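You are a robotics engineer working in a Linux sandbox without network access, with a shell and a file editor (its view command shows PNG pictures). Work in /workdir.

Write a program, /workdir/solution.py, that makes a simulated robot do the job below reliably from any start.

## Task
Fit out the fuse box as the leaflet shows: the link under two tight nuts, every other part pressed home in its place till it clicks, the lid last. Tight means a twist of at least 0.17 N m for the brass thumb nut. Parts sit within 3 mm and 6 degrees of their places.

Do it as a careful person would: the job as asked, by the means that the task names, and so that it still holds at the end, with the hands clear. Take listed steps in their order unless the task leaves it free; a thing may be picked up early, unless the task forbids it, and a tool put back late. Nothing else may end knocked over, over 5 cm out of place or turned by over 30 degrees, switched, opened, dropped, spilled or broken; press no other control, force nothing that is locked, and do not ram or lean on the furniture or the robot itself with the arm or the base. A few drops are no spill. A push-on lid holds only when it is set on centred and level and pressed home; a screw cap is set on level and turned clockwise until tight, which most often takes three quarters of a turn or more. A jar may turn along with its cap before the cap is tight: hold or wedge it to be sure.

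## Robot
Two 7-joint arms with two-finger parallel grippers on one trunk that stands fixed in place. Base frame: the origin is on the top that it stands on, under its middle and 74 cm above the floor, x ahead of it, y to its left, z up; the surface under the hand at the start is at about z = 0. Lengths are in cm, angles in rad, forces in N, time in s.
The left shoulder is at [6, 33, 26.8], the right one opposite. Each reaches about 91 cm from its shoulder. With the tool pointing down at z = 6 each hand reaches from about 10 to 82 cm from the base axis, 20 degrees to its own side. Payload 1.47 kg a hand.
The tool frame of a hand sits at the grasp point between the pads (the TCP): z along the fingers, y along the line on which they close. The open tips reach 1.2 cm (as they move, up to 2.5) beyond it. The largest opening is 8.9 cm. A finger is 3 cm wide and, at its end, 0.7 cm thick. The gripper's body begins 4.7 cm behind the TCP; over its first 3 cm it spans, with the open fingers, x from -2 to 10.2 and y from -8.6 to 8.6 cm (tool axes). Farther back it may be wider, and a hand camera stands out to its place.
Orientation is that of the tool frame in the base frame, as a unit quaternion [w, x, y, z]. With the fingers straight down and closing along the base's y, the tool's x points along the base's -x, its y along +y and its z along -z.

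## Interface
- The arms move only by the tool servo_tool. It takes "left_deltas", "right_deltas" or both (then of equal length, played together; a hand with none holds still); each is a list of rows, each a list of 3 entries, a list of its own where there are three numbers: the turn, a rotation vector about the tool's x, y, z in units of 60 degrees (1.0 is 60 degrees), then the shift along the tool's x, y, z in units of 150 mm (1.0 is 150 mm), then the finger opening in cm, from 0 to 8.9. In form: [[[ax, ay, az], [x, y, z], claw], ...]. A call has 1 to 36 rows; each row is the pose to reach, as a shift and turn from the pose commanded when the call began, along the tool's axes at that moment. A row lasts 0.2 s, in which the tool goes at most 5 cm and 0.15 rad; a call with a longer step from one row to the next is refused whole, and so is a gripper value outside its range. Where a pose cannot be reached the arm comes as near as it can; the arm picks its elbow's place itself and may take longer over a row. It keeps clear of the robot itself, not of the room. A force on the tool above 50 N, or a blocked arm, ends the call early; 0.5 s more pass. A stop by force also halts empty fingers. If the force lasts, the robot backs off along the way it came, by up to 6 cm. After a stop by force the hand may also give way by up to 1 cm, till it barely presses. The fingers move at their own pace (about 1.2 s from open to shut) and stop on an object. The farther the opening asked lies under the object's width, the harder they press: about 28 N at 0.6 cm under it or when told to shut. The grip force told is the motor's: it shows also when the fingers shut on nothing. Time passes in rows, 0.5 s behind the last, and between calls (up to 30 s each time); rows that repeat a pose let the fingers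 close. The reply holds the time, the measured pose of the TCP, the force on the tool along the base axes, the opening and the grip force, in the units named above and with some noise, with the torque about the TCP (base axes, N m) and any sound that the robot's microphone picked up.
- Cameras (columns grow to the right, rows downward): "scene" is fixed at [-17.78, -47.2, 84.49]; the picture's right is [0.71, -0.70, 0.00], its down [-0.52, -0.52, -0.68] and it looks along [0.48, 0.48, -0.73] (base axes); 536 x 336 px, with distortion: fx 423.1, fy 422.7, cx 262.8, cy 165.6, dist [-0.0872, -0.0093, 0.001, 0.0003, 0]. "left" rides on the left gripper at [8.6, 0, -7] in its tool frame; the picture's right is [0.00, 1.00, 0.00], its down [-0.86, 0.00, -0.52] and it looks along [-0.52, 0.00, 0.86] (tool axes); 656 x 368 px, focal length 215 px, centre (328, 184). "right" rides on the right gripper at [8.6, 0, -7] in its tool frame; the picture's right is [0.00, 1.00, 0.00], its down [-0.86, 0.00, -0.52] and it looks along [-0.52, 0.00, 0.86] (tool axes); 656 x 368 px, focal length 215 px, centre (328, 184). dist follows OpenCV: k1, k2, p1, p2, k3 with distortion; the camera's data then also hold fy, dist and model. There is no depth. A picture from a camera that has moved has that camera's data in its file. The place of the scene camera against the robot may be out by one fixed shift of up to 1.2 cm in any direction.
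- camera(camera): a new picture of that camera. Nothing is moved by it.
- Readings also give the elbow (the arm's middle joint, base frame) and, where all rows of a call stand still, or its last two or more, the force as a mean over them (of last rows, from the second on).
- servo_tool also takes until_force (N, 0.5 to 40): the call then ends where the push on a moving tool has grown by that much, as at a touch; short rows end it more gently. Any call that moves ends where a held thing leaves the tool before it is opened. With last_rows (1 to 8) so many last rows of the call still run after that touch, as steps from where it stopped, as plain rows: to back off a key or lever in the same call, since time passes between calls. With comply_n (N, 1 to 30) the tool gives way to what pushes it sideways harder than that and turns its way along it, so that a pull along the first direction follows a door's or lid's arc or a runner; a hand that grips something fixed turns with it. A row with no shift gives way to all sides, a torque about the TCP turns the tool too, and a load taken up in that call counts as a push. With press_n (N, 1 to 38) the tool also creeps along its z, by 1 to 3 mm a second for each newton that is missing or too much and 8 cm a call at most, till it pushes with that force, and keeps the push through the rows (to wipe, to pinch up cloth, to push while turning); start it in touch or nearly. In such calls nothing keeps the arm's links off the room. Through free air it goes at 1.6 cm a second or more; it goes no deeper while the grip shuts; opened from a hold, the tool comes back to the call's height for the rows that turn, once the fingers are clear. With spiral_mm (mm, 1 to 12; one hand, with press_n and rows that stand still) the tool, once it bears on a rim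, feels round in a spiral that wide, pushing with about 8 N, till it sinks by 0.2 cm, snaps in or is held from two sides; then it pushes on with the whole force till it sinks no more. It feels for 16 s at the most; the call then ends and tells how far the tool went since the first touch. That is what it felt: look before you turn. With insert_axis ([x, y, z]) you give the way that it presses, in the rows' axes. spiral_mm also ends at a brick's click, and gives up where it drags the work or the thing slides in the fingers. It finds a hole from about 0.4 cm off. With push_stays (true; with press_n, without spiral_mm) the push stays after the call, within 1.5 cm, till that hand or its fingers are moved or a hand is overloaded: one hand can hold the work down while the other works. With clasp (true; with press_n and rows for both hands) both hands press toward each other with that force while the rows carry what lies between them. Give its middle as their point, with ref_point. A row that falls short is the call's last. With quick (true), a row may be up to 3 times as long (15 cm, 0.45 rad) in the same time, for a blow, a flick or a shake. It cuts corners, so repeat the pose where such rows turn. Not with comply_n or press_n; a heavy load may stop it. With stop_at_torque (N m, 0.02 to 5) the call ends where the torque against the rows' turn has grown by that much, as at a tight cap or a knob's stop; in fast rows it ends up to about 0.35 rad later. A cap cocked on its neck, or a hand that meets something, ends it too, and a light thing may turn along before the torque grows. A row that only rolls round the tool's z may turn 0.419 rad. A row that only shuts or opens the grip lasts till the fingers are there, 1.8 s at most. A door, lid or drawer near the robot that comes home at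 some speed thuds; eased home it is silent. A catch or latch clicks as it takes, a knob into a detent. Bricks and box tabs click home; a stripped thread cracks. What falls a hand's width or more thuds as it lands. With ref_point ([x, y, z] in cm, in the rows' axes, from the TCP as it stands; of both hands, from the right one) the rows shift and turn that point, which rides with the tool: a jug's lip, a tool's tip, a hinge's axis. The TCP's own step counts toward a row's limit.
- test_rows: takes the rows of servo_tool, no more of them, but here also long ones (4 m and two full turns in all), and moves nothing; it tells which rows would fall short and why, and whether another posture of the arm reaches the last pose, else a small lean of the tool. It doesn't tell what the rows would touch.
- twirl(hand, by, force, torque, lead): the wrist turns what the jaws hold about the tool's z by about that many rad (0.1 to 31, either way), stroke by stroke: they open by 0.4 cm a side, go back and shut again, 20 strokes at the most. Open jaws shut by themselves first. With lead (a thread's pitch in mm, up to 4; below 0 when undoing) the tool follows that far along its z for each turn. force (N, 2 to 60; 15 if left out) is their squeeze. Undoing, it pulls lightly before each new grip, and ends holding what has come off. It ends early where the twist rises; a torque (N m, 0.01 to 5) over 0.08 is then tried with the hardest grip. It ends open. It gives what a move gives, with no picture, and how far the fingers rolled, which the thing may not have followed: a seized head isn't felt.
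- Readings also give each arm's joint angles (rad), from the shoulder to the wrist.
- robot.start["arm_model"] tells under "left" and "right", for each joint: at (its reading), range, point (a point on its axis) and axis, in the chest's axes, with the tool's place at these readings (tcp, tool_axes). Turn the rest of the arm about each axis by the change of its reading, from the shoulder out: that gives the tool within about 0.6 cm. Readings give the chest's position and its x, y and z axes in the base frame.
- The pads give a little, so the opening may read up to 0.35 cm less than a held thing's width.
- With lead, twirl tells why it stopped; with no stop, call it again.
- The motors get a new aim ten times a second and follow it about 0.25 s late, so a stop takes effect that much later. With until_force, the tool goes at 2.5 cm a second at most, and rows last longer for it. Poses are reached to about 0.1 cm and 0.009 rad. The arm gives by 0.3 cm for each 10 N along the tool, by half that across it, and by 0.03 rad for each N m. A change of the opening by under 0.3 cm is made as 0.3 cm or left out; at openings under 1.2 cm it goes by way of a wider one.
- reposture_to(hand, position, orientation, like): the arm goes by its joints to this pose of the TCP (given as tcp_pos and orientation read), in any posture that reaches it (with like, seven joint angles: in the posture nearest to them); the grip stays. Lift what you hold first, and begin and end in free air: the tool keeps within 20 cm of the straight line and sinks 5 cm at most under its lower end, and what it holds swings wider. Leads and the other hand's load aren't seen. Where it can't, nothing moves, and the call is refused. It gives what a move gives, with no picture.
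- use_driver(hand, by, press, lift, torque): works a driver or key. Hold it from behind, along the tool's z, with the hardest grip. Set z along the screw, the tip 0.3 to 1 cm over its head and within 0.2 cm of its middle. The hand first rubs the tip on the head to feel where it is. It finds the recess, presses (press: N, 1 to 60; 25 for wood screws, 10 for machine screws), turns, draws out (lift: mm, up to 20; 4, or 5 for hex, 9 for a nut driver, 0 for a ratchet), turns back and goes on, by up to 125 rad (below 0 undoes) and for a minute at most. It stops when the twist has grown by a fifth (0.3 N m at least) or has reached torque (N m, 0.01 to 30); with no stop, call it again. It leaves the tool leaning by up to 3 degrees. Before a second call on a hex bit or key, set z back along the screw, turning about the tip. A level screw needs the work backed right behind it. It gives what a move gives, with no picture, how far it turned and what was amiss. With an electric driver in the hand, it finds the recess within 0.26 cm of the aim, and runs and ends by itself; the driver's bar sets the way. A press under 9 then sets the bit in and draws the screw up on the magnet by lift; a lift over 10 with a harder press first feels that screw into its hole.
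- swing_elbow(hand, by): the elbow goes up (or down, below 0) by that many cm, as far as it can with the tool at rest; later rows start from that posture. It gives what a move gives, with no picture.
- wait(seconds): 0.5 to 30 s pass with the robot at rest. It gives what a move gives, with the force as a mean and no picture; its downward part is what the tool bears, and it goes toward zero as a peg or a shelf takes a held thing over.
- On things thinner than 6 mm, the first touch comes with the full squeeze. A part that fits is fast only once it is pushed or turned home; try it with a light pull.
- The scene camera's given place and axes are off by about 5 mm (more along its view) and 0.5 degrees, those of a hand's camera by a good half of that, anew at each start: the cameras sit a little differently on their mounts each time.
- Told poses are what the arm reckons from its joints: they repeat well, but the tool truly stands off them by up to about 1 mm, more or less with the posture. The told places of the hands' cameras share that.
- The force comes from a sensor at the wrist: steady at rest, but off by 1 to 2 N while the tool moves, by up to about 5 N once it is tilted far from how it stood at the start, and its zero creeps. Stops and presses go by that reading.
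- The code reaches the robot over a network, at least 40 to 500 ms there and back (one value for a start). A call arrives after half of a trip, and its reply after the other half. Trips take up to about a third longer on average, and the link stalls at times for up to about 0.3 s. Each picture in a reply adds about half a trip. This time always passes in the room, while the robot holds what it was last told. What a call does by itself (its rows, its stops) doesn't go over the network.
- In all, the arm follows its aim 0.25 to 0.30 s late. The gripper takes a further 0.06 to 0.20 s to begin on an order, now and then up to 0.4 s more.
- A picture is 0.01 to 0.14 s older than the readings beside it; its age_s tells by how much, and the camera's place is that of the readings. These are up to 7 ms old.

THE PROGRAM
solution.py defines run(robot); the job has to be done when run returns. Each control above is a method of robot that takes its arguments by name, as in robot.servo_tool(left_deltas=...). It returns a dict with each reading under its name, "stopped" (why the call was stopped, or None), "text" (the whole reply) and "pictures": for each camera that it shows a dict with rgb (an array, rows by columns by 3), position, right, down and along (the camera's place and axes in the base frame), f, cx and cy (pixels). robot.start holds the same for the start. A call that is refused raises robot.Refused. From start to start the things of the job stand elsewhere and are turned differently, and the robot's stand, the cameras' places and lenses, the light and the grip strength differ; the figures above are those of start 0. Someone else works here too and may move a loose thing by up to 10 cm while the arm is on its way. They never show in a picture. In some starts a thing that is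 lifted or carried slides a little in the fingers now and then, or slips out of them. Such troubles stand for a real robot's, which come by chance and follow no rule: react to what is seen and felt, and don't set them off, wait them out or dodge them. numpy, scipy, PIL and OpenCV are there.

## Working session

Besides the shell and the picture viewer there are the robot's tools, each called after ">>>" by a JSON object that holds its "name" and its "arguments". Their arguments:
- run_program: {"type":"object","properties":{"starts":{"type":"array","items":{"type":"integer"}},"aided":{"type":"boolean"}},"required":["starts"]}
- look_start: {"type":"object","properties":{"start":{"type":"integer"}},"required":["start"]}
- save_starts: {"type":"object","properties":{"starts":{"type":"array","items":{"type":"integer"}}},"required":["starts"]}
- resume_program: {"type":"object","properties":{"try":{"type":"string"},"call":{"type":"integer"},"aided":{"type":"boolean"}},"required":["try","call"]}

Start 0 reads:
time: 0.0
left_tcp_pos: [43.56, 15.56, 28.1]
left_orientation: [0.0, 0.0, 1.0, 0.0]
left_wrist_force: [0.0, 0.0, 0.0]
left_moment: [0.0, 0.0, 0.0]
left_gripper_width: 8.88
left_gripper_force: 0.0
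left_joint angles: [0.695, -0.22, -0.236, 2.114, -0.054, 1.243, -2.662]
left_elbow: [5.71, 34.89, 56.5]
right_tcp_pos: [40.23, -22.9, 27.88]
right_orientation: [0.0, 0.0, 1.0, 0.0]
right_wrist_force: [0.0, 0.0, 0.0]
right_moment: [0.0, 0.0, 0.0]
right_gripper_width: 8.88
right_gripper_force: 0.1
right_joint angles: [1.339, -0.663, -0.819, 2.269, -0.475, 1.386, -2.409]
right_elbow: [6.2, -48.71, 52.11]
chest position: [-0.0, 0.01, 26.81]
chest axes: [[1.0, -0.0002, 0.0], [0.0002, 1.0, 0.0], [0.0, 0.0, 1.0]]
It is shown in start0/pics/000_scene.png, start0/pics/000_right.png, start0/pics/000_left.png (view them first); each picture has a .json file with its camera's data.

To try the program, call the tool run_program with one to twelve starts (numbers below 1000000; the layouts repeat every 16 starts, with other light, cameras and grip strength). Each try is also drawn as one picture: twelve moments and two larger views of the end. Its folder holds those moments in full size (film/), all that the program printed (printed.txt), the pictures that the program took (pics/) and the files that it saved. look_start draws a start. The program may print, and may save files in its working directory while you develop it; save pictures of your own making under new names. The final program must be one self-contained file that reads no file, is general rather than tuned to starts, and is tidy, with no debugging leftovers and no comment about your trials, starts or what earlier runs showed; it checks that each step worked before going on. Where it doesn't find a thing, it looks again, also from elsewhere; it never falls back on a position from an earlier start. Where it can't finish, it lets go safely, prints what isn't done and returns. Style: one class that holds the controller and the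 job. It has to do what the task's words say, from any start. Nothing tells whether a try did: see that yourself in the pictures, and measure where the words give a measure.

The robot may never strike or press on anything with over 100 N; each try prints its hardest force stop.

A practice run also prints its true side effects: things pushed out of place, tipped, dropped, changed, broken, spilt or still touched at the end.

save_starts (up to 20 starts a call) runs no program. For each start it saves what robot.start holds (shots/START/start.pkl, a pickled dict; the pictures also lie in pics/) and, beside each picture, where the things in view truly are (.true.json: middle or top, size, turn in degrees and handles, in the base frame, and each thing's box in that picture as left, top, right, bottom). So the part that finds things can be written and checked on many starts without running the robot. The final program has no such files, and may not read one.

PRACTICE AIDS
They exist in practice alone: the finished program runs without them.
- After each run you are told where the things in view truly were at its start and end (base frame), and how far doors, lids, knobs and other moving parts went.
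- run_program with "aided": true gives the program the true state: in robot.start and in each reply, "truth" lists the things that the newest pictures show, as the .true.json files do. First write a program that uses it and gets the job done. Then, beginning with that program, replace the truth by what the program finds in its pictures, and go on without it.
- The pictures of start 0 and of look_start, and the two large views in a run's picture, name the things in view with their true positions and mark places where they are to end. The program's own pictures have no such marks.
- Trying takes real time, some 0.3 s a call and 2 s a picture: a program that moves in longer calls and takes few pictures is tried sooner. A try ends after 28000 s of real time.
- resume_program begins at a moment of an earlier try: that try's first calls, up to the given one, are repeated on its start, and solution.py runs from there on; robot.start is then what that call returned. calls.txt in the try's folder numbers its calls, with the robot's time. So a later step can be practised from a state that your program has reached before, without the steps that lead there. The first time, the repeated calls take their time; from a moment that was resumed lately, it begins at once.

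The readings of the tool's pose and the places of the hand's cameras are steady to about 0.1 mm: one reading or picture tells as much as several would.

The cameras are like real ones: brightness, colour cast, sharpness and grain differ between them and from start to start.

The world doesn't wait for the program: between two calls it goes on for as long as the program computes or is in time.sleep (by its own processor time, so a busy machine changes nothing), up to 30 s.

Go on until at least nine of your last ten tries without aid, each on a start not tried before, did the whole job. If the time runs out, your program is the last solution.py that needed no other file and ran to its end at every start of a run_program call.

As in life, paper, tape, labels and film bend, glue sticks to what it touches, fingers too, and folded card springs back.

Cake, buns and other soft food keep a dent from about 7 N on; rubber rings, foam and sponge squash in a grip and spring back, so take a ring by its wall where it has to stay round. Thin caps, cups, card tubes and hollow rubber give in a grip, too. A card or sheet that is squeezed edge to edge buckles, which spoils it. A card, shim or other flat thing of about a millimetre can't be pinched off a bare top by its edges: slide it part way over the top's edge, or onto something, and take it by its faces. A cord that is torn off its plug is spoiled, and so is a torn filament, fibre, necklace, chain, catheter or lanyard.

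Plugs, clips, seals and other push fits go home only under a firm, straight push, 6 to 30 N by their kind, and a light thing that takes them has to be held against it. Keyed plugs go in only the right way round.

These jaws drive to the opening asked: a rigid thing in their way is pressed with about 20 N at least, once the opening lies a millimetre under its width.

```bash
cd /workdir; ls -laR . | head -50; for f in start0/pics/*.json; do echo $f; cat $f; echo; done; nproc; free -g; python3 -V; pip list 2>/dev/null
```

```text
.:
total 16
drwxr-xr-x  4 agent agent 4096 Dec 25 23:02 .
drwxr-xr-x 22 root  root  4096 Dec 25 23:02 ..
drwxr-xr-x  2 agent agent 4096 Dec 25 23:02 pics
drwxr-xr-x  3 agent agent 4096 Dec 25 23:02 start0

./pics:
total 8
drwxr-xr-x 2 agent agent 4096 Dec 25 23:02 .
drwxr-xr-x 4 agent agent 4096 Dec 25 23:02 ..

./start0:
total 12
drwxr-xr-x 3 agent agent 4096 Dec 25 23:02 .
drwxr-xr-x 4 agent agent 4096 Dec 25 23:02 ..
drwxr-xr-x 2 agent agent 4096 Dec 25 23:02 pics

./start0/pics:
total 968
drwxr-xr-x 2 agent agent   4096 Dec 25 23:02 .
drwxr-xr-x 3 agent agent   4096 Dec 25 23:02 ..
-rw-r--r-- 1 agent agent    193 Jan  1  1970 000_left.json
-rw-r--r-- 1 agent agent 338469 Jan  1  1970 000_left.png
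-rw-r--r-- 1 agent agent    191 Jan  1  1970 000_right.json
-rw-r--r-- 1 agent agent 314275 Jan  1  1970 000_right.png
-rw-r--r-- 1 agent agent    270 Jan  1  1970 000_scene.json
-rw-r--r-- 1 agent agent 312811 Jan  1  1970 000_scene.png
start0/pics/000_left.json
{"position": [34.97, 15.47, 35.08], "right": [0.0009, 1.0, -0.0004], "down": [0.8556, -0.0005, 0.5176], "along": [0.5176, -0.0008, -0.8556], "f": 215.1, "cx": 328.0, "cy": 184.0, "age_s": 0.03}
start0/pics/000_right.json
{"position": [31.6, -22.83, 34.81], "right": [0.001, 1.0, 0.0002], "down": [0.8553, -0.001, 0.5181], "along": [0.5181, -0.0003, -0.8553], "f": 215.1, "cx": 328.0, "cy": 184.0, "age_s": 0.043}
start0/pics/000_scene.json
{"position": [-17.78, -47.2, 84.49], "right": [0.7102, -0.704, 0.0], "down": [-0.515, -0.5196, -0.6818], "along": [0.48, 0.4842, -0.7316], "f": 423.1, "cx": 262.8, "cy": 165.6, "fy": 422.7, "dist": [-0.0872, -0.0093, 0.001, 0.0003, 0], "model": "radial", "age_s": 0.096}
2
               total        used        free      shared  buff/cache   available
Mem:               3           0           3           0           0           3
Swap:              0           0           0
Python 3.13.15
```

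View /workdir/start0/pics/000_scene.png

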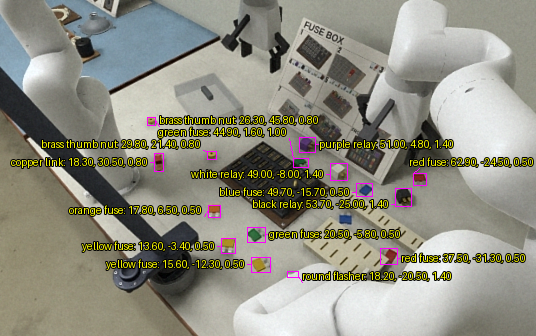

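View /workdir/start0/pics/000_right.png

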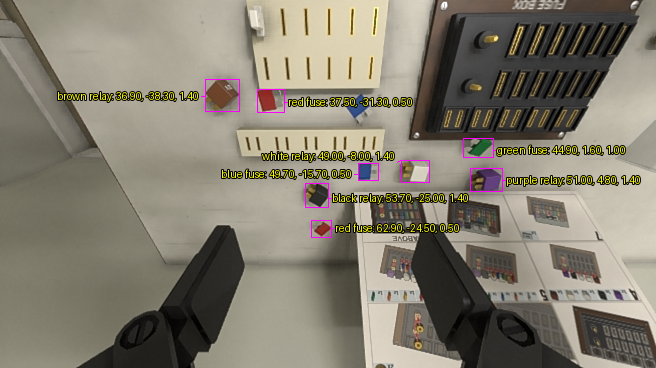

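View /workdir/start0/pics/000_left.png

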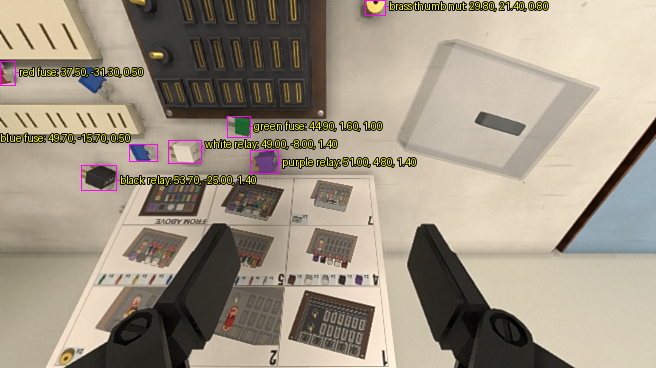

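>>> {"name": "save_starts", "arguments": {"starts": [0,1,2,3,4,5,6,7,8,9,10,11,12,13,14,15]}}

```text
shots/0: start.pkl, pics/000_scene.true.json, pics/000_right.true.json, pics/000_left.true.json
shots/1: start.pkl, pics/000_scene.true.json, pics/000_right.true.json, pics/000_left.true.json
shots/2: start.pkl, pics/000_scene.true.json, pics/000_right.true.json, pics/000_left.true.json
shots/3: start.pkl, pics/000_scene.true.json, pics/000_right.true.json, pics/000_left.true.json
shots/4: start.pkl, pics/000_scene.true.json, pics/000_right.true.json, pics/000_left.true.json
shots/5: start.pkl, pics/000_scene.true.json, pics/000_right.true.json, pics/000_left.true.json
shots/6: start.pkl, pics/000_scene.true.json, pics/000_right.true.json, pics/000_left.true.json
shots/7: start.pkl, pics/000_scene.true.json, pics/000_right.true.json, pics/000_left.true.json
shots/8: start.pkl, pics/000_scene.true.json, pics/000_right.true.json, pics/000_left.true.json
shots/9: start.pkl, pics/000_scene.true.json, pics/000_right.true.json, pics/000_left.true.json
shots/10: start.pkl, pics/000_scene.true.json, pics/000_right.true.json, pics/000_left.true.json
shots/11: start.pkl, pics/000_scene.true.json, pics/000_right.true.json, pics/000_left.true.json
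shots/12: start.pkl, pics/000_scene.true.json, pics/000_right.true.json, pics/000_left.true.json
shots/13: start.pkl, pics/000_scene.true.json, pics/000_right.true.json, pics/000_left.true.json
shots/14: start.pkl, pics/000_scene.true.json, pics/000_right.true.json, pics/000_left.true.json
shots/15: start.pkl, pics/000_scene.true.json, pics/000_right.true.json, pics/000_left.true.json
```

```bash
cd /workdir; ls -R shots | head -40; python3 -c "import numpy, scipy, cv2, PIL; print(numpy.__version__, scipy.__version__, cv2.__version__, PIL.__version__)"; which gcc g++ cc; python3 -c "import matplotlib" ; python3 -c "import torch"; python3 -c "import sklearn"; python3 -c "import mujoco"
```

```text
shots:
0
1
10
11
12
13
14
15
2
3
4
5
6
7
8
9

shots/0:
pics
start.pkl

shots/0/pics:
000_left.json
000_left.png
000_left.true.json
000_right.json
000_right.png
000_right.true.json
000_scene.json
000_scene.png
000_scene.true.json

shots/1:
pics
start.pkl

shots/1/pics:
000_left.json
000_left.png
2.3.5 1.16.1 4.12.0 12.3.0which: no gcc in (/usr/local/sbin:/usr/local/bin:/usr/sbin:/usr/bin:/sbin:/bin)
which: no g++ in (/usr/local/sbin:/usr/local/bin:/usr/sbin:/usr/bin:/sbin:/bin)
which: no cc in (/usr/local/sbin:/usr/local/bin:/usr/sbin:/usr/bin:/sbin:/bin)
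Traceback (most recent call last):
  File "<string>", line 1, in <module>
    import matplotlib
ModuleNotFoundError: No module named 'matplotlib'
Traceback (most recent call last):
  File "<string>", line 1, in <module>
    import torch
ModuleNotFoundError: No module named 'torch'
Traceback (most recent call last):
  File "<string>", line 1, in <module>
    import sklearn
ModuleNotFoundError: No module named 'sklearn'
```

```bash
cd /workdir; for c in scene left right; do cat shots/0/pics/000_$c.true.json; echo; echo; done; python3 -c "
import pickle
s=pickle.load(open('shots/0/start.pkl','rb'))
for k,v in s.items():
    if k=='pictures':
        for c,p in v.items(): print(c,{a:(b if a!='rgb' else b.shape) for a,b in p.items()})
    else: print(k,repr(v))
"
```

```text
{"time_s": 0.0, "things": [{"name": "copper link", "centre": [18.3, 30.5, 0.8], "size": [1.9, 6.9, 1.6], "yaw": -32.0, "tilt": 0, "foot_top_z": [0.0, 1.6], "box": [154, 153, 163, 171]}, {"name": "brass thumb nut", "centre": [29.8, 21.4, 0.8], "size": [2.3, 2.2, 1.5], "yaw": -161.0, "tilt": 0, "foot_top_z": [0.0, 1.5], "box": [207, 151, 216, 159]}, {"name": "brass thumb nut", "centre": [26.3, 45.8, 0.8], "size": [2.3, 2.2, 1.5], "yaw": -143.0, "tilt": 0, "foot_top_z": [0.0, 1.5], "box": [147, 117, 155, 125]}, {"name": "brown relay", "centre": [36.9, -38.3, 1.4], "size": [2.8, 2.8, 3.7], "yaw": -52.0, "tilt": 90, "foot_top_z": [0.0, 2.8]}, {"name": "white relay", "centre": [49.0, -8.0, 1.4], "size": [2.8, 2.8, 3.7], "yaw": -95.0, "tilt": 90, "foot_top_z": [0.0, 2.8], "box": [330, 163, 347, 180]}, {"name": "round flasher", "centre": [18.2, -20.5, 1.4], "size": [2.8, 2.8, 4.0], "yaw": -172.0, "tilt": 91, "foot_top_z": [-0.1, 2.9], "box": [287, 271, 298, 277]}, {"name": "black relay", "centre": [53.7, -25.0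, 1.4], "size": [2.8, 2.8, 3.7], "yaw": -124.0, "tilt": 90, "foot_top_z": [0.0, 2.8], "box": [395, 188, 411, 206]}, {"name": "purple relay", "centre": [51.0, 4.8, 1.4], "size": [2.8, 2.8, 3.7], "yaw": -80.0, "tilt": 90, "foot_top_z": [0.0, 2.8], "box": [299, 137, 315, 152]}, {"name": "red fuse", "centre": [37.5, -31.3, 0.5], "size": [0.9, 2.9, 3.4], "yaw": 98.0, "tilt": 90, "foot_top_z": [0.0, 0.9], "box": [380, 248, 397, 264]}, {"name": "yellow fuse", "centre": [15.6, -12.3, 0.5], "size": [0.9, 2.9, 3.4], "yaw": -18.0, "tilt": 90, "foot_top_z": [0.0, 0.9], "box": [251, 257, 270, 272]}, {"name": "green fuse", "centre": [20.5, -5.8, 0.5], "size": [0.9, 2.9, 3.4], "yaw": -5.0, "tilt": 90, "foot_top_z": [0.0, 0.9], "box": [247, 227, 265, 242]}, {"name": "blue fuse", "centre": [49.7, -15.7, 0.5], "size": [0.9, 2.9, 3.4], "yaw": 91.0, "tilt": 90, "foot_top_z": [0.0, 0.9], "box": [356, 183, 372, 196]}, {"name": "orange fuse", "centre": [17.8, 6.5, 0.5], "size": [0.9, 2.9, 3.4], "yaw": -134.0, "tilt": 90, "foot_top_z": [0.0, 0.9], "box": [208, 205, 220, 217]}, {"name": "green fuse", "centre": [44.9, 1.6, 1.0], "size": [0.9, 2.9, 3.4], "yaw": 0.0, "tilt": 95, "foot_top_z": [0.0, 1.9], "box": [293, 158, 308, 167]}, {"name": "yellow fuse", "centre": [13.6, -3.4, 0.5], "size": [0.9, 2.9, 3.4], "yaw": -142.0, "tilt": 90, "foot_top_z": [0.0, 0.9], "box": [221, 238, 235, 253]}, {"name": "red fuse", "centre": [62.9, -24.5, 0.5], "size": [0.9, 2.9, 3.4], "yaw": -133.0, "tilt": 90, "foot_top_z": [0.0, 0.9], "box": [413, 173, 426, 185]}]}

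{"time_s": 0.0, "things": [{"name": "copper link", "centre": [18.3, 30.5, 0.8], "size": [1.9, 6.9, 1.6], "yaw": -32.0, "tilt": 0, "foot_top_z": [0.0, 1.6]}, {"name": "brass thumb nut", "centre": [29.8, 21.4, 0.8], "size": [2.3, 2.2, 1.5], "yaw": -161.0, "tilt": 0, "foot_top_z": [0.0, 1.5], "box": [365, 0, 385, 15]}, {"name": "brass thumb nut", "centre": [26.3, 45.8, 0.8], "size": [2.3, 2.2, 1.5], "yaw": -143.0, "tilt": 0, "foot_top_z": [0.0, 1.5]}, {"name": "brown relay", "centre": [36.9, -38.3, 1.4], "size": [2.8, 2.8, 3.7], "yaw": -52.0, "tilt": 90, "foot_top_z": [0.0, 2.8]}, {"name": "white relay", "centre": [49.0, -8.0, 1.4], "size": [2.8, 2.8, 3.7], "yaw": -95.0, "tilt": 90, "foot_top_z": [0.0, 2.8], "box": [168, 140, 201, 163]}, {"name": "round flasher", "centre": [18.2, -20.5, 1.4], "size": [2.8, 2.8, 4.0], "yaw": -172.0, "tilt": 91, "foot_top_z": [-0.1, 2.9]}, {"name": "black relay", "centre": [53.7, -25.0, 1.4], "size": [2.8, 2.8, 3.7], "yaw": -124.0, "tilt": 90, "foot_top_z": [0.0, 2.8], "box": [81, 165, 116, 190]}, {"name": "purple relay", "centre": [51.0, 4.8, 1.4], "size": [2.8, 2.8, 3.7], "yaw": -80.0, "tilt": 90, "foot_top_z": [0.0, 2.8], "box": [250, 150, 278, 173]}, {"name": "red fuse", "centre": [37.5, -31.3, 0.5], "size": [0.9, 2.9, 3.4], "yaw": 98.0, "tilt": 90, "foot_top_z": [0.0, 0.9], "box": [0, 61, 15, 85]}, {"name": "yellow fuse", "centre": [15.6, -12.3, 0.5], "size": [0.9, 2.9, 3.4], "yaw": -18.0, "tilt": 90, "foot_top_z": [0.0, 0.9]}, {"name": "green fuse", "centre": [20.5, -5.8, 0.5], "size": [0.9, 2.9, 3.4], "yaw": -5.0, "tilt": 90, "foot_top_z": [0.0, 0.9]}, {"name": "blue fuse", "centre": [49.7, -15.7, 0.5], "size": [0.9, 2.9, 3.4], "yaw": 91.0, "tilt": 90, "foot_top_z": [0.0, 0.9], "box": [129, 144, 157, 161]}, {"name": "orange fuse", "centre":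 [17.8, 6.5, 0.5], "size": [0.9, 2.9, 3.4], "yaw": -134.0, "tilt": 90, "foot_top_z": [0.0, 0.9]}, {"name": "green fuse", "centre": [44.9, 1.6, 1.0], "size": [0.9, 2.9, 3.4], "yaw": 0.0, "tilt": 95, "foot_top_z": [0.0, 1.9], "box": [227, 116, 250, 137]}, {"name": "yellow fuse", "centre": [13.6, -3.4, 0.5], "size": [0.9, 2.9, 3.4], "yaw": -142.0, "tilt": 90, "foot_top_z": [0.0, 0.9]}, {"name": "red fuse", "centre": [62.9, -24.5, 0.5], "size": [0.9, 2.9, 3.4], "yaw": -133.0, "tilt": 90, "foot_top_z": [0.0, 0.9]}]}

{"time_s": 0.0, "things": [{"name": "copper link", "centre": [18.3, 30.5, 0.8], "size": [1.9, 6.9, 1.6], "yaw": -32.0, "tilt": 0, "foot_top_z": [0.0, 1.6]}, {"name": "brass thumb nut", "centre": [29.8, 21.4, 0.8], "size": [2.3, 2.2, 1.5], "yaw": -161.0, "tilt": 0, "foot_top_z": [0.0, 1.5]}, {"name": "brass thumb nut", "centre": [26.3, 45.8, 0.8], "size": [2.3, 2.2, 1.5], "yaw": -143.0, "tilt": 0, "foot_top_z": [0.0, 1.5]}, {"name": "brown relay", "centre": [36.9, -38.3, 1.4], "size": [2.8, 2.8, 3.7], "yaw": -52.0, "tilt": 90, "foot_top_z": [0.0, 2.8], "box": [205, 79, 239, 111]}, {"name": "white relay", "centre": [49.0, -8.0, 1.4], "size": [2.8, 2.8, 3.7], "yaw": -95.0, "tilt": 90, "foot_top_z": [0.0, 2.8], "box": [401, 160, 429, 182]}, {"name": "round flasher", "centre": [18.2, -20.5, 1.4], "size": [2.8, 2.8, 4.0], "yaw": -172.0, "tilt": 91, "foot_top_z": [-0.1, 2.9]}, {"name": "black relay", "centre": [53.7, -25.0, 1.4], "size": [2.8, 2.8, 3.7], "yaw": -124.0, "tilt": 90, "foot_top_z": [0.0, 2.8], "box": [305, 183, 328, 207]}, {"name": "purple relay", "centre": [51.0, 4.8, 1.4], "size": [2.8, 2.8, 3.7], "yaw": -80.0, "tilt": 90, "foot_top_z": [0.0, 2.8], "box": [470, 168, 502, 191]}, {"name": "red fuse", "centre": [37.5, -31.3, 0.5], "size": [0.9, 2.9, 3.4], "yaw":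 98.0, "tilt": 90, "foot_top_z": [0.0, 0.9], "box": [257, 89, 284, 112]}, {"name": "yellow fuse", "centre": [15.6, -12.3, 0.5], "size": [0.9, 2.9, 3.4], "yaw": -18.0, "tilt": 90, "foot_top_z": [0.0, 0.9]}, {"name": "green fuse", "centre": [20.5, -5.8, 0.5], "size": [0.9, 2.9, 3.4], "yaw": -5.0, "tilt": 90, "foot_top_z": [0.0, 0.9]}, {"name": "blue fuse", "centre": [49.7, -15.7, 0.5], "size": [0.9, 2.9, 3.4], "yaw": 91.0, "tilt": 90, "foot_top_z": [0.0, 0.9], "box": [358, 163, 378, 180]}, {"name": "orange fuse", "centre": [17.8, 6.5, 0.5], "size": [0.9, 2.9, 3.4], "yaw": -134.0, "tilt": 90, "foot_top_z": [0.0, 0.9]}, {"name": "green fuse", "centre": [44.9, 1.6, 1.0], "size": [0.9, 2.9, 3.4], "yaw": 0.0, "tilt": 95, "foot_top_z": [0.0, 1.9], "box": [463, 138, 493, 157]}, {"name": "yellow fuse", "centre": [13.6, -3.4, 0.5], "size": [0.9, 2.9, 3.4], "yaw": -142.0, "tilt": 90, "foot_top_z": [0.0, 0.9]}, {"name": "red fuse", "centre": [62.9, -24.5, 0.5], "size": [0.9, 2.9, 3.4], "yaw": -133.0, "tilt": 90, "foot_top_z": [0.0, 0.9], "box": [311, 220, 331, 237]}]}

stopped None
text 'time: 0.0\nleft_tcp_pos: [43.56, 15.56, 28.1]\nleft_orientation: [0.0, 0.0, 1.0, 0.0]\nleft_wrist_force: [0.0, 0.0, 0.0]\nleft_moment: [0.0, 0.0, 0.0]\nleft_gripper_width: 8.88\nleft_gripper_force: 0.0\nleft_joint angles: [0.695, -0.22, -0.236, 2.114, -0.054, 1.243, -2.662]\nleft_elbow: [5.71, 34.89, 56.5]\nright_tcp_pos: [40.23, -22.9, 27.88]\nright_orientation: [0.0, 0.0, 1.0, 0.0]\nright_wrist_force: [0.0, 0.0, 0.0]\nright_moment: [0.0, 0.0, 0.0]\nright_gripper_width: 8.88\nright_gripper_force: 0.1\nright_joint angles: [1.339, -0.663, -0.819, 2.269, -0.475, 1.386, -2.409]\nright_elbow: [6.2, -48.71, 52.11]\nchest position: [-0.0, 0.01, 26.81]\nchest axes: [[1.0, -0.0002, 0.0], [0.0002, 1.0, 0.0],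 [0.0, 0.0, 1.0]]'
time 0.0
left_tcp_pos [43.56, 15.56, 28.1]
left_orientation [0.0, 0.0, 1.0, 0.0]
left_wrist_force [0.0, 0.0, 0.0]
left_moment [0.0, 0.0, 0.0]
left_gripper_width 8.88
left_gripper_force 0.0
left_joint angles [0.695, -0.22, -0.236, 2.114, -0.054, 1.243, -2.662]
left_elbow [5.71, 34.89, 56.5]
right_tcp_pos [40.23, -22.9, 27.88]
right_orientation [0.0, 0.0, 1.0, 0.0]
right_wrist_force [0.0, 0.0, 0.0]
right_moment [0.0, 0.0, 0.0]
right_gripper_width 8.88
right_gripper_force 0.1
right_joint angles [1.339, -0.663, -0.819, 2.269, -0.475, 1.386, -2.409]
right_elbow [6.2, -48.71, 52.11]
chest position [-0.0, 0.01, 26.81]
chest axes [[1.0, -0.0002, 0.0], [0.0002, 1.0, 0.0], [0.0, 0.0, 1.0]]
scene {'position': array([-17.78, -47.2 ,  84.49]), 'right': array([ 0.7102, -0.704 ,  0.    ]), 'down': array([-0.515 , -0.5196, -0.6818]), 'along': array([ 0.48  ,  0.4842, -0.7316]), 'f': 423.1, 'cx': 262.8, 'cy': 165.6, 'fy': 422.7, 'dist': array([-0.0872, -0.0093,  0.001 ,  0.0003,  0.    ]), 'model': 'radial', 'age_s': 0.096, 'rgb': (336, 536, 3)}
right {'position': array([ 31.6 , -22.83,  34.81]), 'right': array([1.e-03, 1.e+00, 2.e-04]), 'down': array([ 0.8553, -0.001 ,  0.5181]), 'along': array([ 5.181e-01, -3.000e-04, -8.553e-01]), 'f': 215.1, 'cx': 328.0, 'cy': 184.0, 'age_s': 0.043, 'rgb': (368, 656, 3)}
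left {'position': array([34.97, 15.47, 35.08]), 'right': array([ 9.e-04,  1.e+00, -4.e-04]), 'down': array([ 8.556e-01, -5.000e-04,  5.176e-01]), 'along': array([ 5.176e-01, -8.000e-04, -8.556e-01]), 'f': 215.1, 'cx': 328.0, 'cy': 184.0, 'age_s': 0.03, 'rgb': (368, 656, 3)}
arm_model {'left': {'at': [0.69394, -0.22061, -0.23614, 2.11412, -0.05393, 1.2425, -2.6611], 'range': [[-3.05433, 3.05433], [-2.02458, 2.05949], [-3.05433, 3.05433], [-0.05236, 3.15905], [-3.05433, 3.05433], [-1.65806, 3.10669], [-3.05433, 3.05433]], 'point': [[6.0, 33.0, 0.0], [6.0, 33.0, 0.0], [1.07, 37.1, 28.59], [5.69, 34.86, 29.71], [36.84, 19.09, 25.99], [36.84, 19.09, 25.99], [43.58, 15.57, 16.3]], 'axis': [[0.0, 0.0, -1.0], [0.6395, 0.7688, 0.0], [0.1682, -0.1399, -0.9758], [0.4462, 0.8934, -0.0512], [-0.8393, 0.4377, 0.3224], [0.4623, 0.8867, -0.0002], [0.0, 0.0002, 1.0]], 'slides': [False, False, False, False, False, False, False], 'tcp': [43.58, 15.57, 1.32], 'tool_axes': [[-1.0, 0.0002, 0.0], [0.0002, 1.0, -0.0002], [0.0, -0.0002, -1.0]]}, 'right': {'at': [1.33832, -0.66305, -0.81908, 2.26823, -0.47543, 1.38509, -2.4089], 'range': [[-3.05433, 3.05433], [-2.02458, 2.05949], [-3.05433, 3.05433], [-0.05236, 3.15905], [-3.05433, 3.05433], [-1.65806, 3.10669], [-3.05433, 3.05433]], 'point': [[6.0, -33.0, 0.0], [6.0, -33.0, 0.0], [1.85, -50.55, 23.1], [6.23, -48.68, 25.3], [34.58, -27.96, 25.77], [34.58, -27.96, 25.77], [40.23, -22.88, 16.08]], 'axis': [[0.0, 0.0, 1.0], [-0.9731, 0.2304, 0.0], [-0.1418, -0.599, 0.7881], [-0.5319, 0.7175, 0.4496], [0.7309, 0.6572, -0.184], [-0.6686, 0.7436, -0.0003], [0.0006, 0.0001, -1.0]], 'slides': [False, False, False, False, False, False, False], 'tcp': [40.24, -22.88, 1.1], 'tool_axes': [[-1.0, 0.0004, -0.0006], [0.0004, 1.0, 0.0001], [0.0006, 0.0001, -1.0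]]}}
```

```bash
cd /workdir; mkdir -p v; python3 -c "
from PIL import Image
for k in range(4):
    W=Image.new('RGB',(536*2*2*3//4,336*2*2*3//4))
    for i in range(4):
        im=Image.open(f'shots/{k*4+i}/pics/000_scene.png').resize((804,504),Image.LANCZOS)
        W.paste(im,((i%2)*804,(i//2)*504))
    W.save(f'v/scene{k}.png')
"
```

```text
(no output)
```

View /workdir/v/scene0.png

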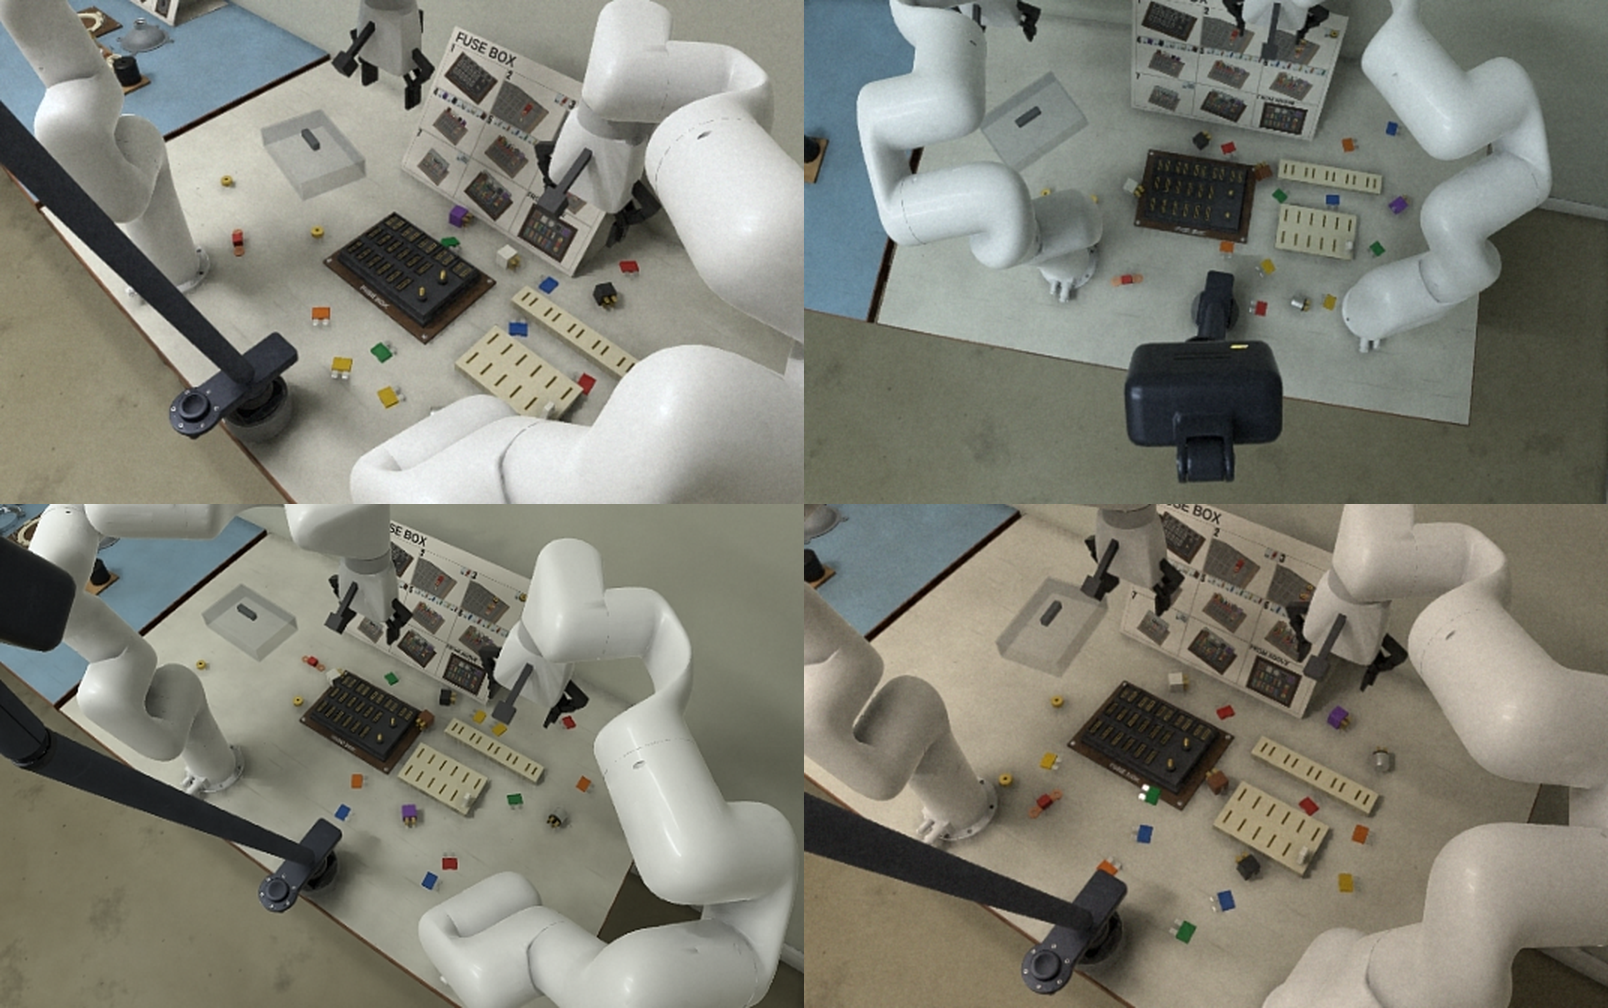

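View /workdir/v/scene1.png

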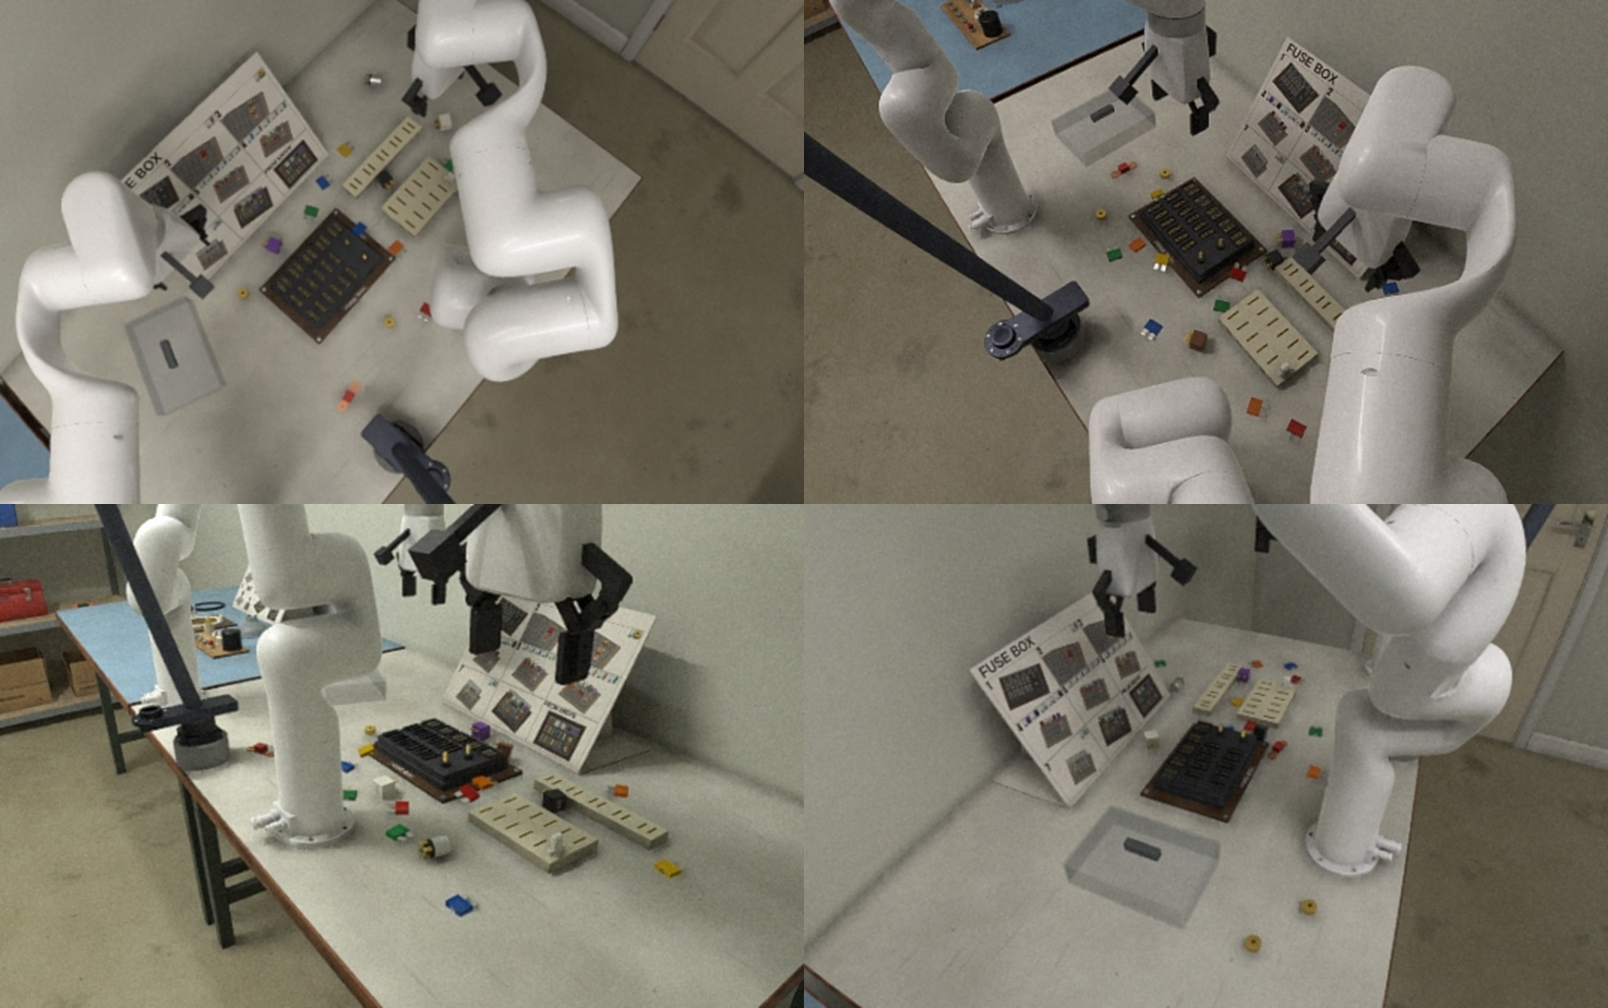

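```bash
cd /workdir; python3 -c "
from PIL import Image
im=Image.open('shots/0/pics/000_left.png').rotate(180).resize((656*2+328,368*2+184),Image.LANCZOS); im.save('v/a.png')
"
python3 - <<'E'
import json
for s in range(16):
    T={}
    for c in ['scene','left','right']:
        for t in json.load(open(f'/workdir/shots/{s}/pics/000_{c}.true.json'))['things']:
            T[(t['name'],tuple(t['centre']))]=t
    print(s,len(T),'; '.join(f"{t['name'].replace('brass thumb ','').replace(' fuse','F').replace(' relay','R')} {t['centre'][0]:.0f},{t['centre'][1]:.0f}"+(f" t{t['tilt']} z{t['centre'][2]}" if t['tilt'] not in (0,90) else '') for t in T.values()))
E
```

```text
0 16 copper link 18,30; nut 30,21; nut 26,46; brownR 37,-38; whiteR 49,-8; round flasher 18,-20 t91 z1.4; blackR 54,-25; purpleR 51,5; redF 38,-31; yellowF 16,-12; greenF 20,-6; blueF 50,-16; orangeF 18,6; greenF 45,2 t95 z1.0; yellowF 14,-3; redF 63,-24
1 16 copper link 4,20; brownR 32,-6 t99 z2.0; whiteR 24,22 t95 z1.6; round flasher 5,-18 t91 z1.4; blackR 38,9; purpleR 30,-37; redF 3,-9; yellowF 6,-23; greenF 28,-10; blueF 48,-34; orangeF 14,-0; greenF 19,-32; orangeF 43,-24; yellowF 11,-9; redF 37,2; blueF 28,-22
2 16 copper link 41,34; nut 30,29; nut 25,56; brownR 41,1; whiteR 40,25; round flasher 37,-34 t91 z1.4; blackR 50,0; purpleR 20,-9; redF 17,-21; yellowF 50,-8; greenF 36,-26; blueF 13,3; orangeF 48,-36; greenF 49,14; orangeF 21,4; yellowF 50,-13
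3 16 copper link 15,21; nut 33,33; nut 14,30; brownR 34,-2; whiteR 49,16; round flasher 53,-24 t91 z1.4; blackR 23,-14; purpleR 57,-14; redF 39,-18; yellowF 29,-30; greenF 8,-11; blueF 19,4; orangeF 38,-28; greenF 25,7 t87 z1.0; orangeF 11,5; yellowF 22,26
4 16 copper link 14,-1; nut 46,-2; nut 18,-18; whiteR 39,-61; round flasher 59,-59 t91 z1.4; blackR 39,-41; purpleR 48,-14; redF 20,-58; yellowF 33,-65; greenF 31,-54; blueF 36,-29; orangeF 27,-31; greenF 47,-25; yellowF 52,-42; redF 13,-25; blueF 50,-32
5 16 copper link 33,27; nut 21,19; nut 39,20; brownR 20,-17; whiteR 36,-39; round flasher 42,-42 t91 z1.4; blackR 42,-12; purpleR 48,-10; redF 23,-40; yellowF 34,16 t113 z1.2; greenF 18,9; blueF 57,-32; orangeF 23,9; greenF 29,-13; orangeF 21,-33; yellowF 25,1 t72 z0.8
6 16 copper link 10,-4; nut 32,-9; nut 22,-4; brownR 45,-33 t100 z2.0; whiteR 21,-31; round flasher 16,-50 t91 z1.4; blackR 40,-50; purpleR 48,-23; redF 30,-40 t88 z0.9; yellowF 26,-16 t99 z1.3; greenF 15,-43; blueF 20,-19; orangeF 35,-39; greenF 15,-28; orangeF 52,-53; yellowF 40,-72
7 16 copper link 24,12; nut 14,56; nut 8,47; whiteR 49,21; round flasher 54,-2 t91 z1.4; blackR 29,9; purpleR 40,-12; redF 27,-18; greenF 64,-12; blueF 36,10; orangeF 40,-21; greenF 18,2; orangeF 14,16; yellowF 38,-2; redF 31,6; blueF 31,-25
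8 16 copper link 28,29; nut 34,25; brownR 38,-12; whiteR 16,-35; round flasher 45,-23 t91 z1.4; blackR 15,-8; purpleR 6,-13; redF 35,-41; yellowF 44,-3; greenF 10,3; blueF 28,-39; orangeF 33,-25; greenF 44,4; redF 3,-20; blueF 33,-30; fuse puller 23,-31
9 16 copper link 27,54; nut 19,30; nut 17,20; brownR 39,-21; whiteR 54,-19; round flasher 47,2 t91 z1.4; blackR 48,17; purpleR 42,-6 t78 z1.8; redF 35,-4; yellowF 37,-10; greenF 31,-8; blueF 57,-27; greenF 18,1; orangeF 25,-34; yellowF 40,-36; blueF 39,-31
10 16 copper link 20,25; nut 46,26; brownR 26,-29; whiteR 58,-22; round flasher 44,-25; blackR 12,-2; purpleR 49,-33; redF 33,0 t103 z1.1; yellowF 51,-12; greenF 41,-33; blueF 50,-22; orangeF 15,-21; greenF 19,-12; orangeF 50,2; yellowF 31,-27; redF 38,-22
11 16 copper link 26,16; nut 9,24; nut 19,37; brownR 48,-16; whiteR 26,-18; round flasher 43,-50 t91 z1.4; blackR 18,-28; purpleR 20,-10; redF 17,-22; yellowF 13,-8; greenF 16,5; blueF 52,-35; orangeF 10,-21; greenF 33,-17; orangeF 38,-18; yellowF 45,-0 t105 z1.0
12 16 copper link 17,11; nut 33,39; nut 26,47; brownR 59,-25; whiteR 53,-17; round flasher 36,-4 t91 z1.4; blackR 48,1; purpleR 36,-28; redF 15,-14; yellowF 15,-6; greenF 32,-2; blueF 48,-31; orangeF 12,2; greenF 38,-20; yellowF 15,19; redF 21,-19
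13 16 copper link 19,12; nut 21,18; nut 38,25; brownR 45,5; whiteR 48,-5; round flasher 31,-32 t91 z1.4; blackR 45,13 t78 z1.8; purpleR 11,-15; redF 18,1; yellowF 20,-9; greenF 61,-23; blueF 54,-32; orangeF 12,-9; greenF 22,-34; orangeF 36,-39; yellowF 24,-18
14 16 copper link 21,52; nut 48,21; nut 20,17; brownR 47,7; whiteR 15,-23; round flasher 40,-8 t91 z1.4; blackR 54,-15; purpleR 15,-14; redF 20,-6; yellowF 25,-2; greenF 51,-6; blueF 26,10; orangeF 31,-29; greenF 30,-3; orangeF 21,-28; yellowF 15,9
15 16 nut 22,28; nut 26,47; brownR 49,11; whiteR 48,19; round flasher 12,-6 t91 z1.4; blackR 39,-10; purpleR 50,-1; redF 54,-21; yellowF 39,-21; greenF 25,10 t101 z1.0; blueF 49,-31; orangeF 40,-31; greenF 29,0; orangeF 37,-2; yellowF 26,-34; redF 17,-16
```

View /workdir/v/a.png

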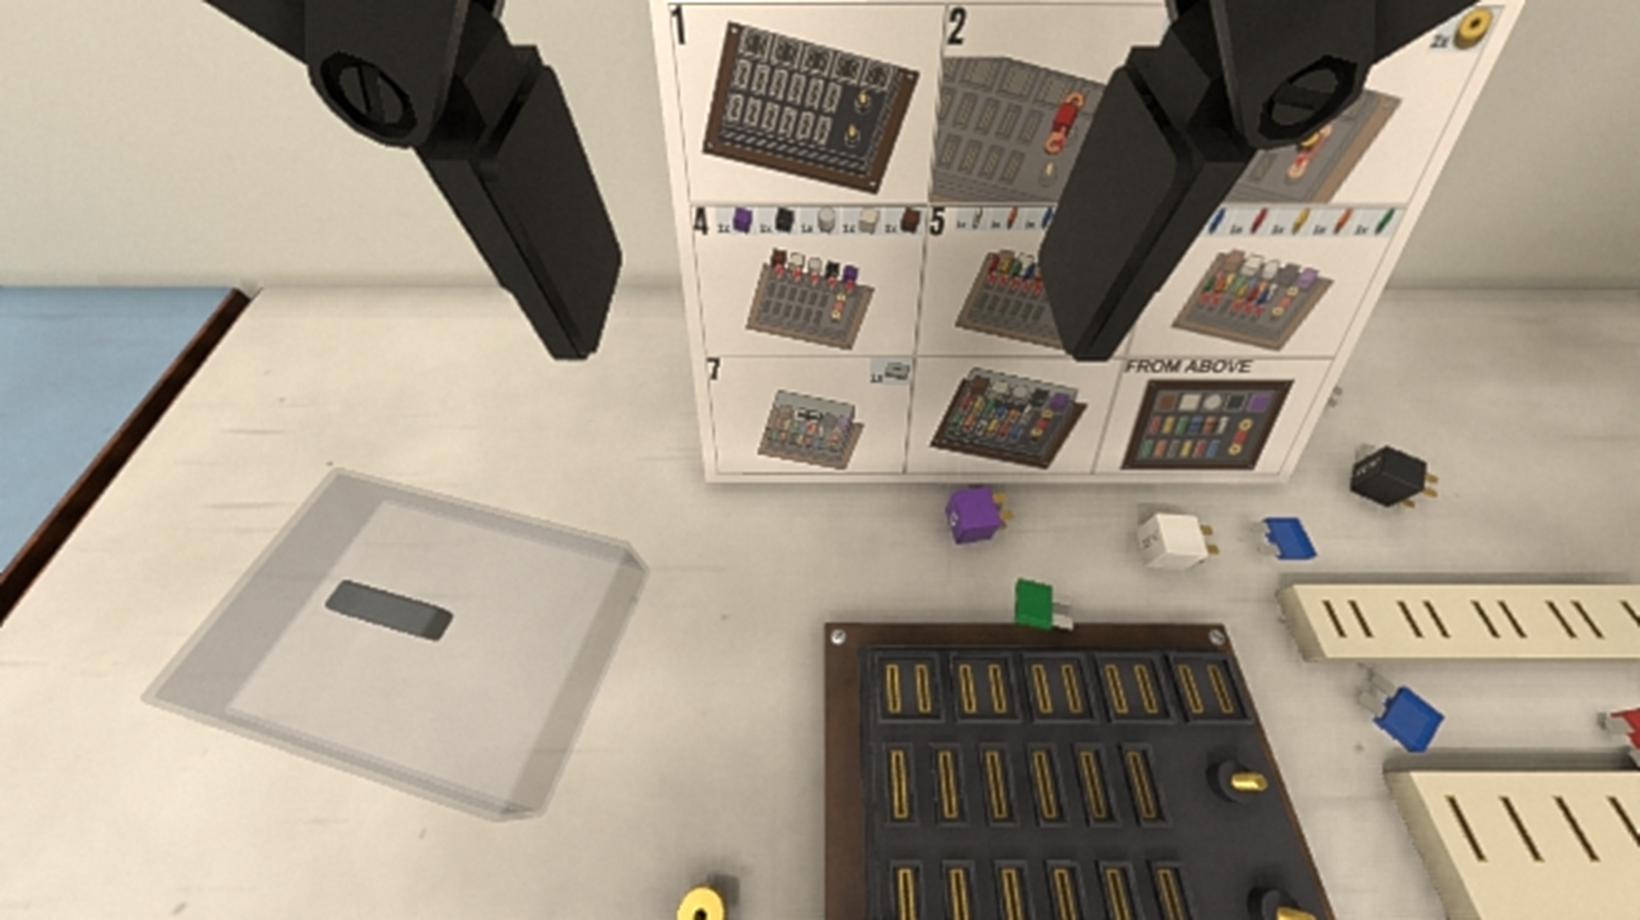

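```bash
cd /workdir; python3 -c "
from PIL import Image
for k in range(4):
    W=Image.new('RGB',(656*2,368*4))
    for i in range(4):
        for j,c in enumerate(['left','right']):
            im=Image.open(f'shots/{k*4+i}/pics/000_{c}.png').rotate(180)
            W.paste(im,(j*656,i*368))
    W.save(f'v/hand{k}.png')
"
```

```text
(no output)
```

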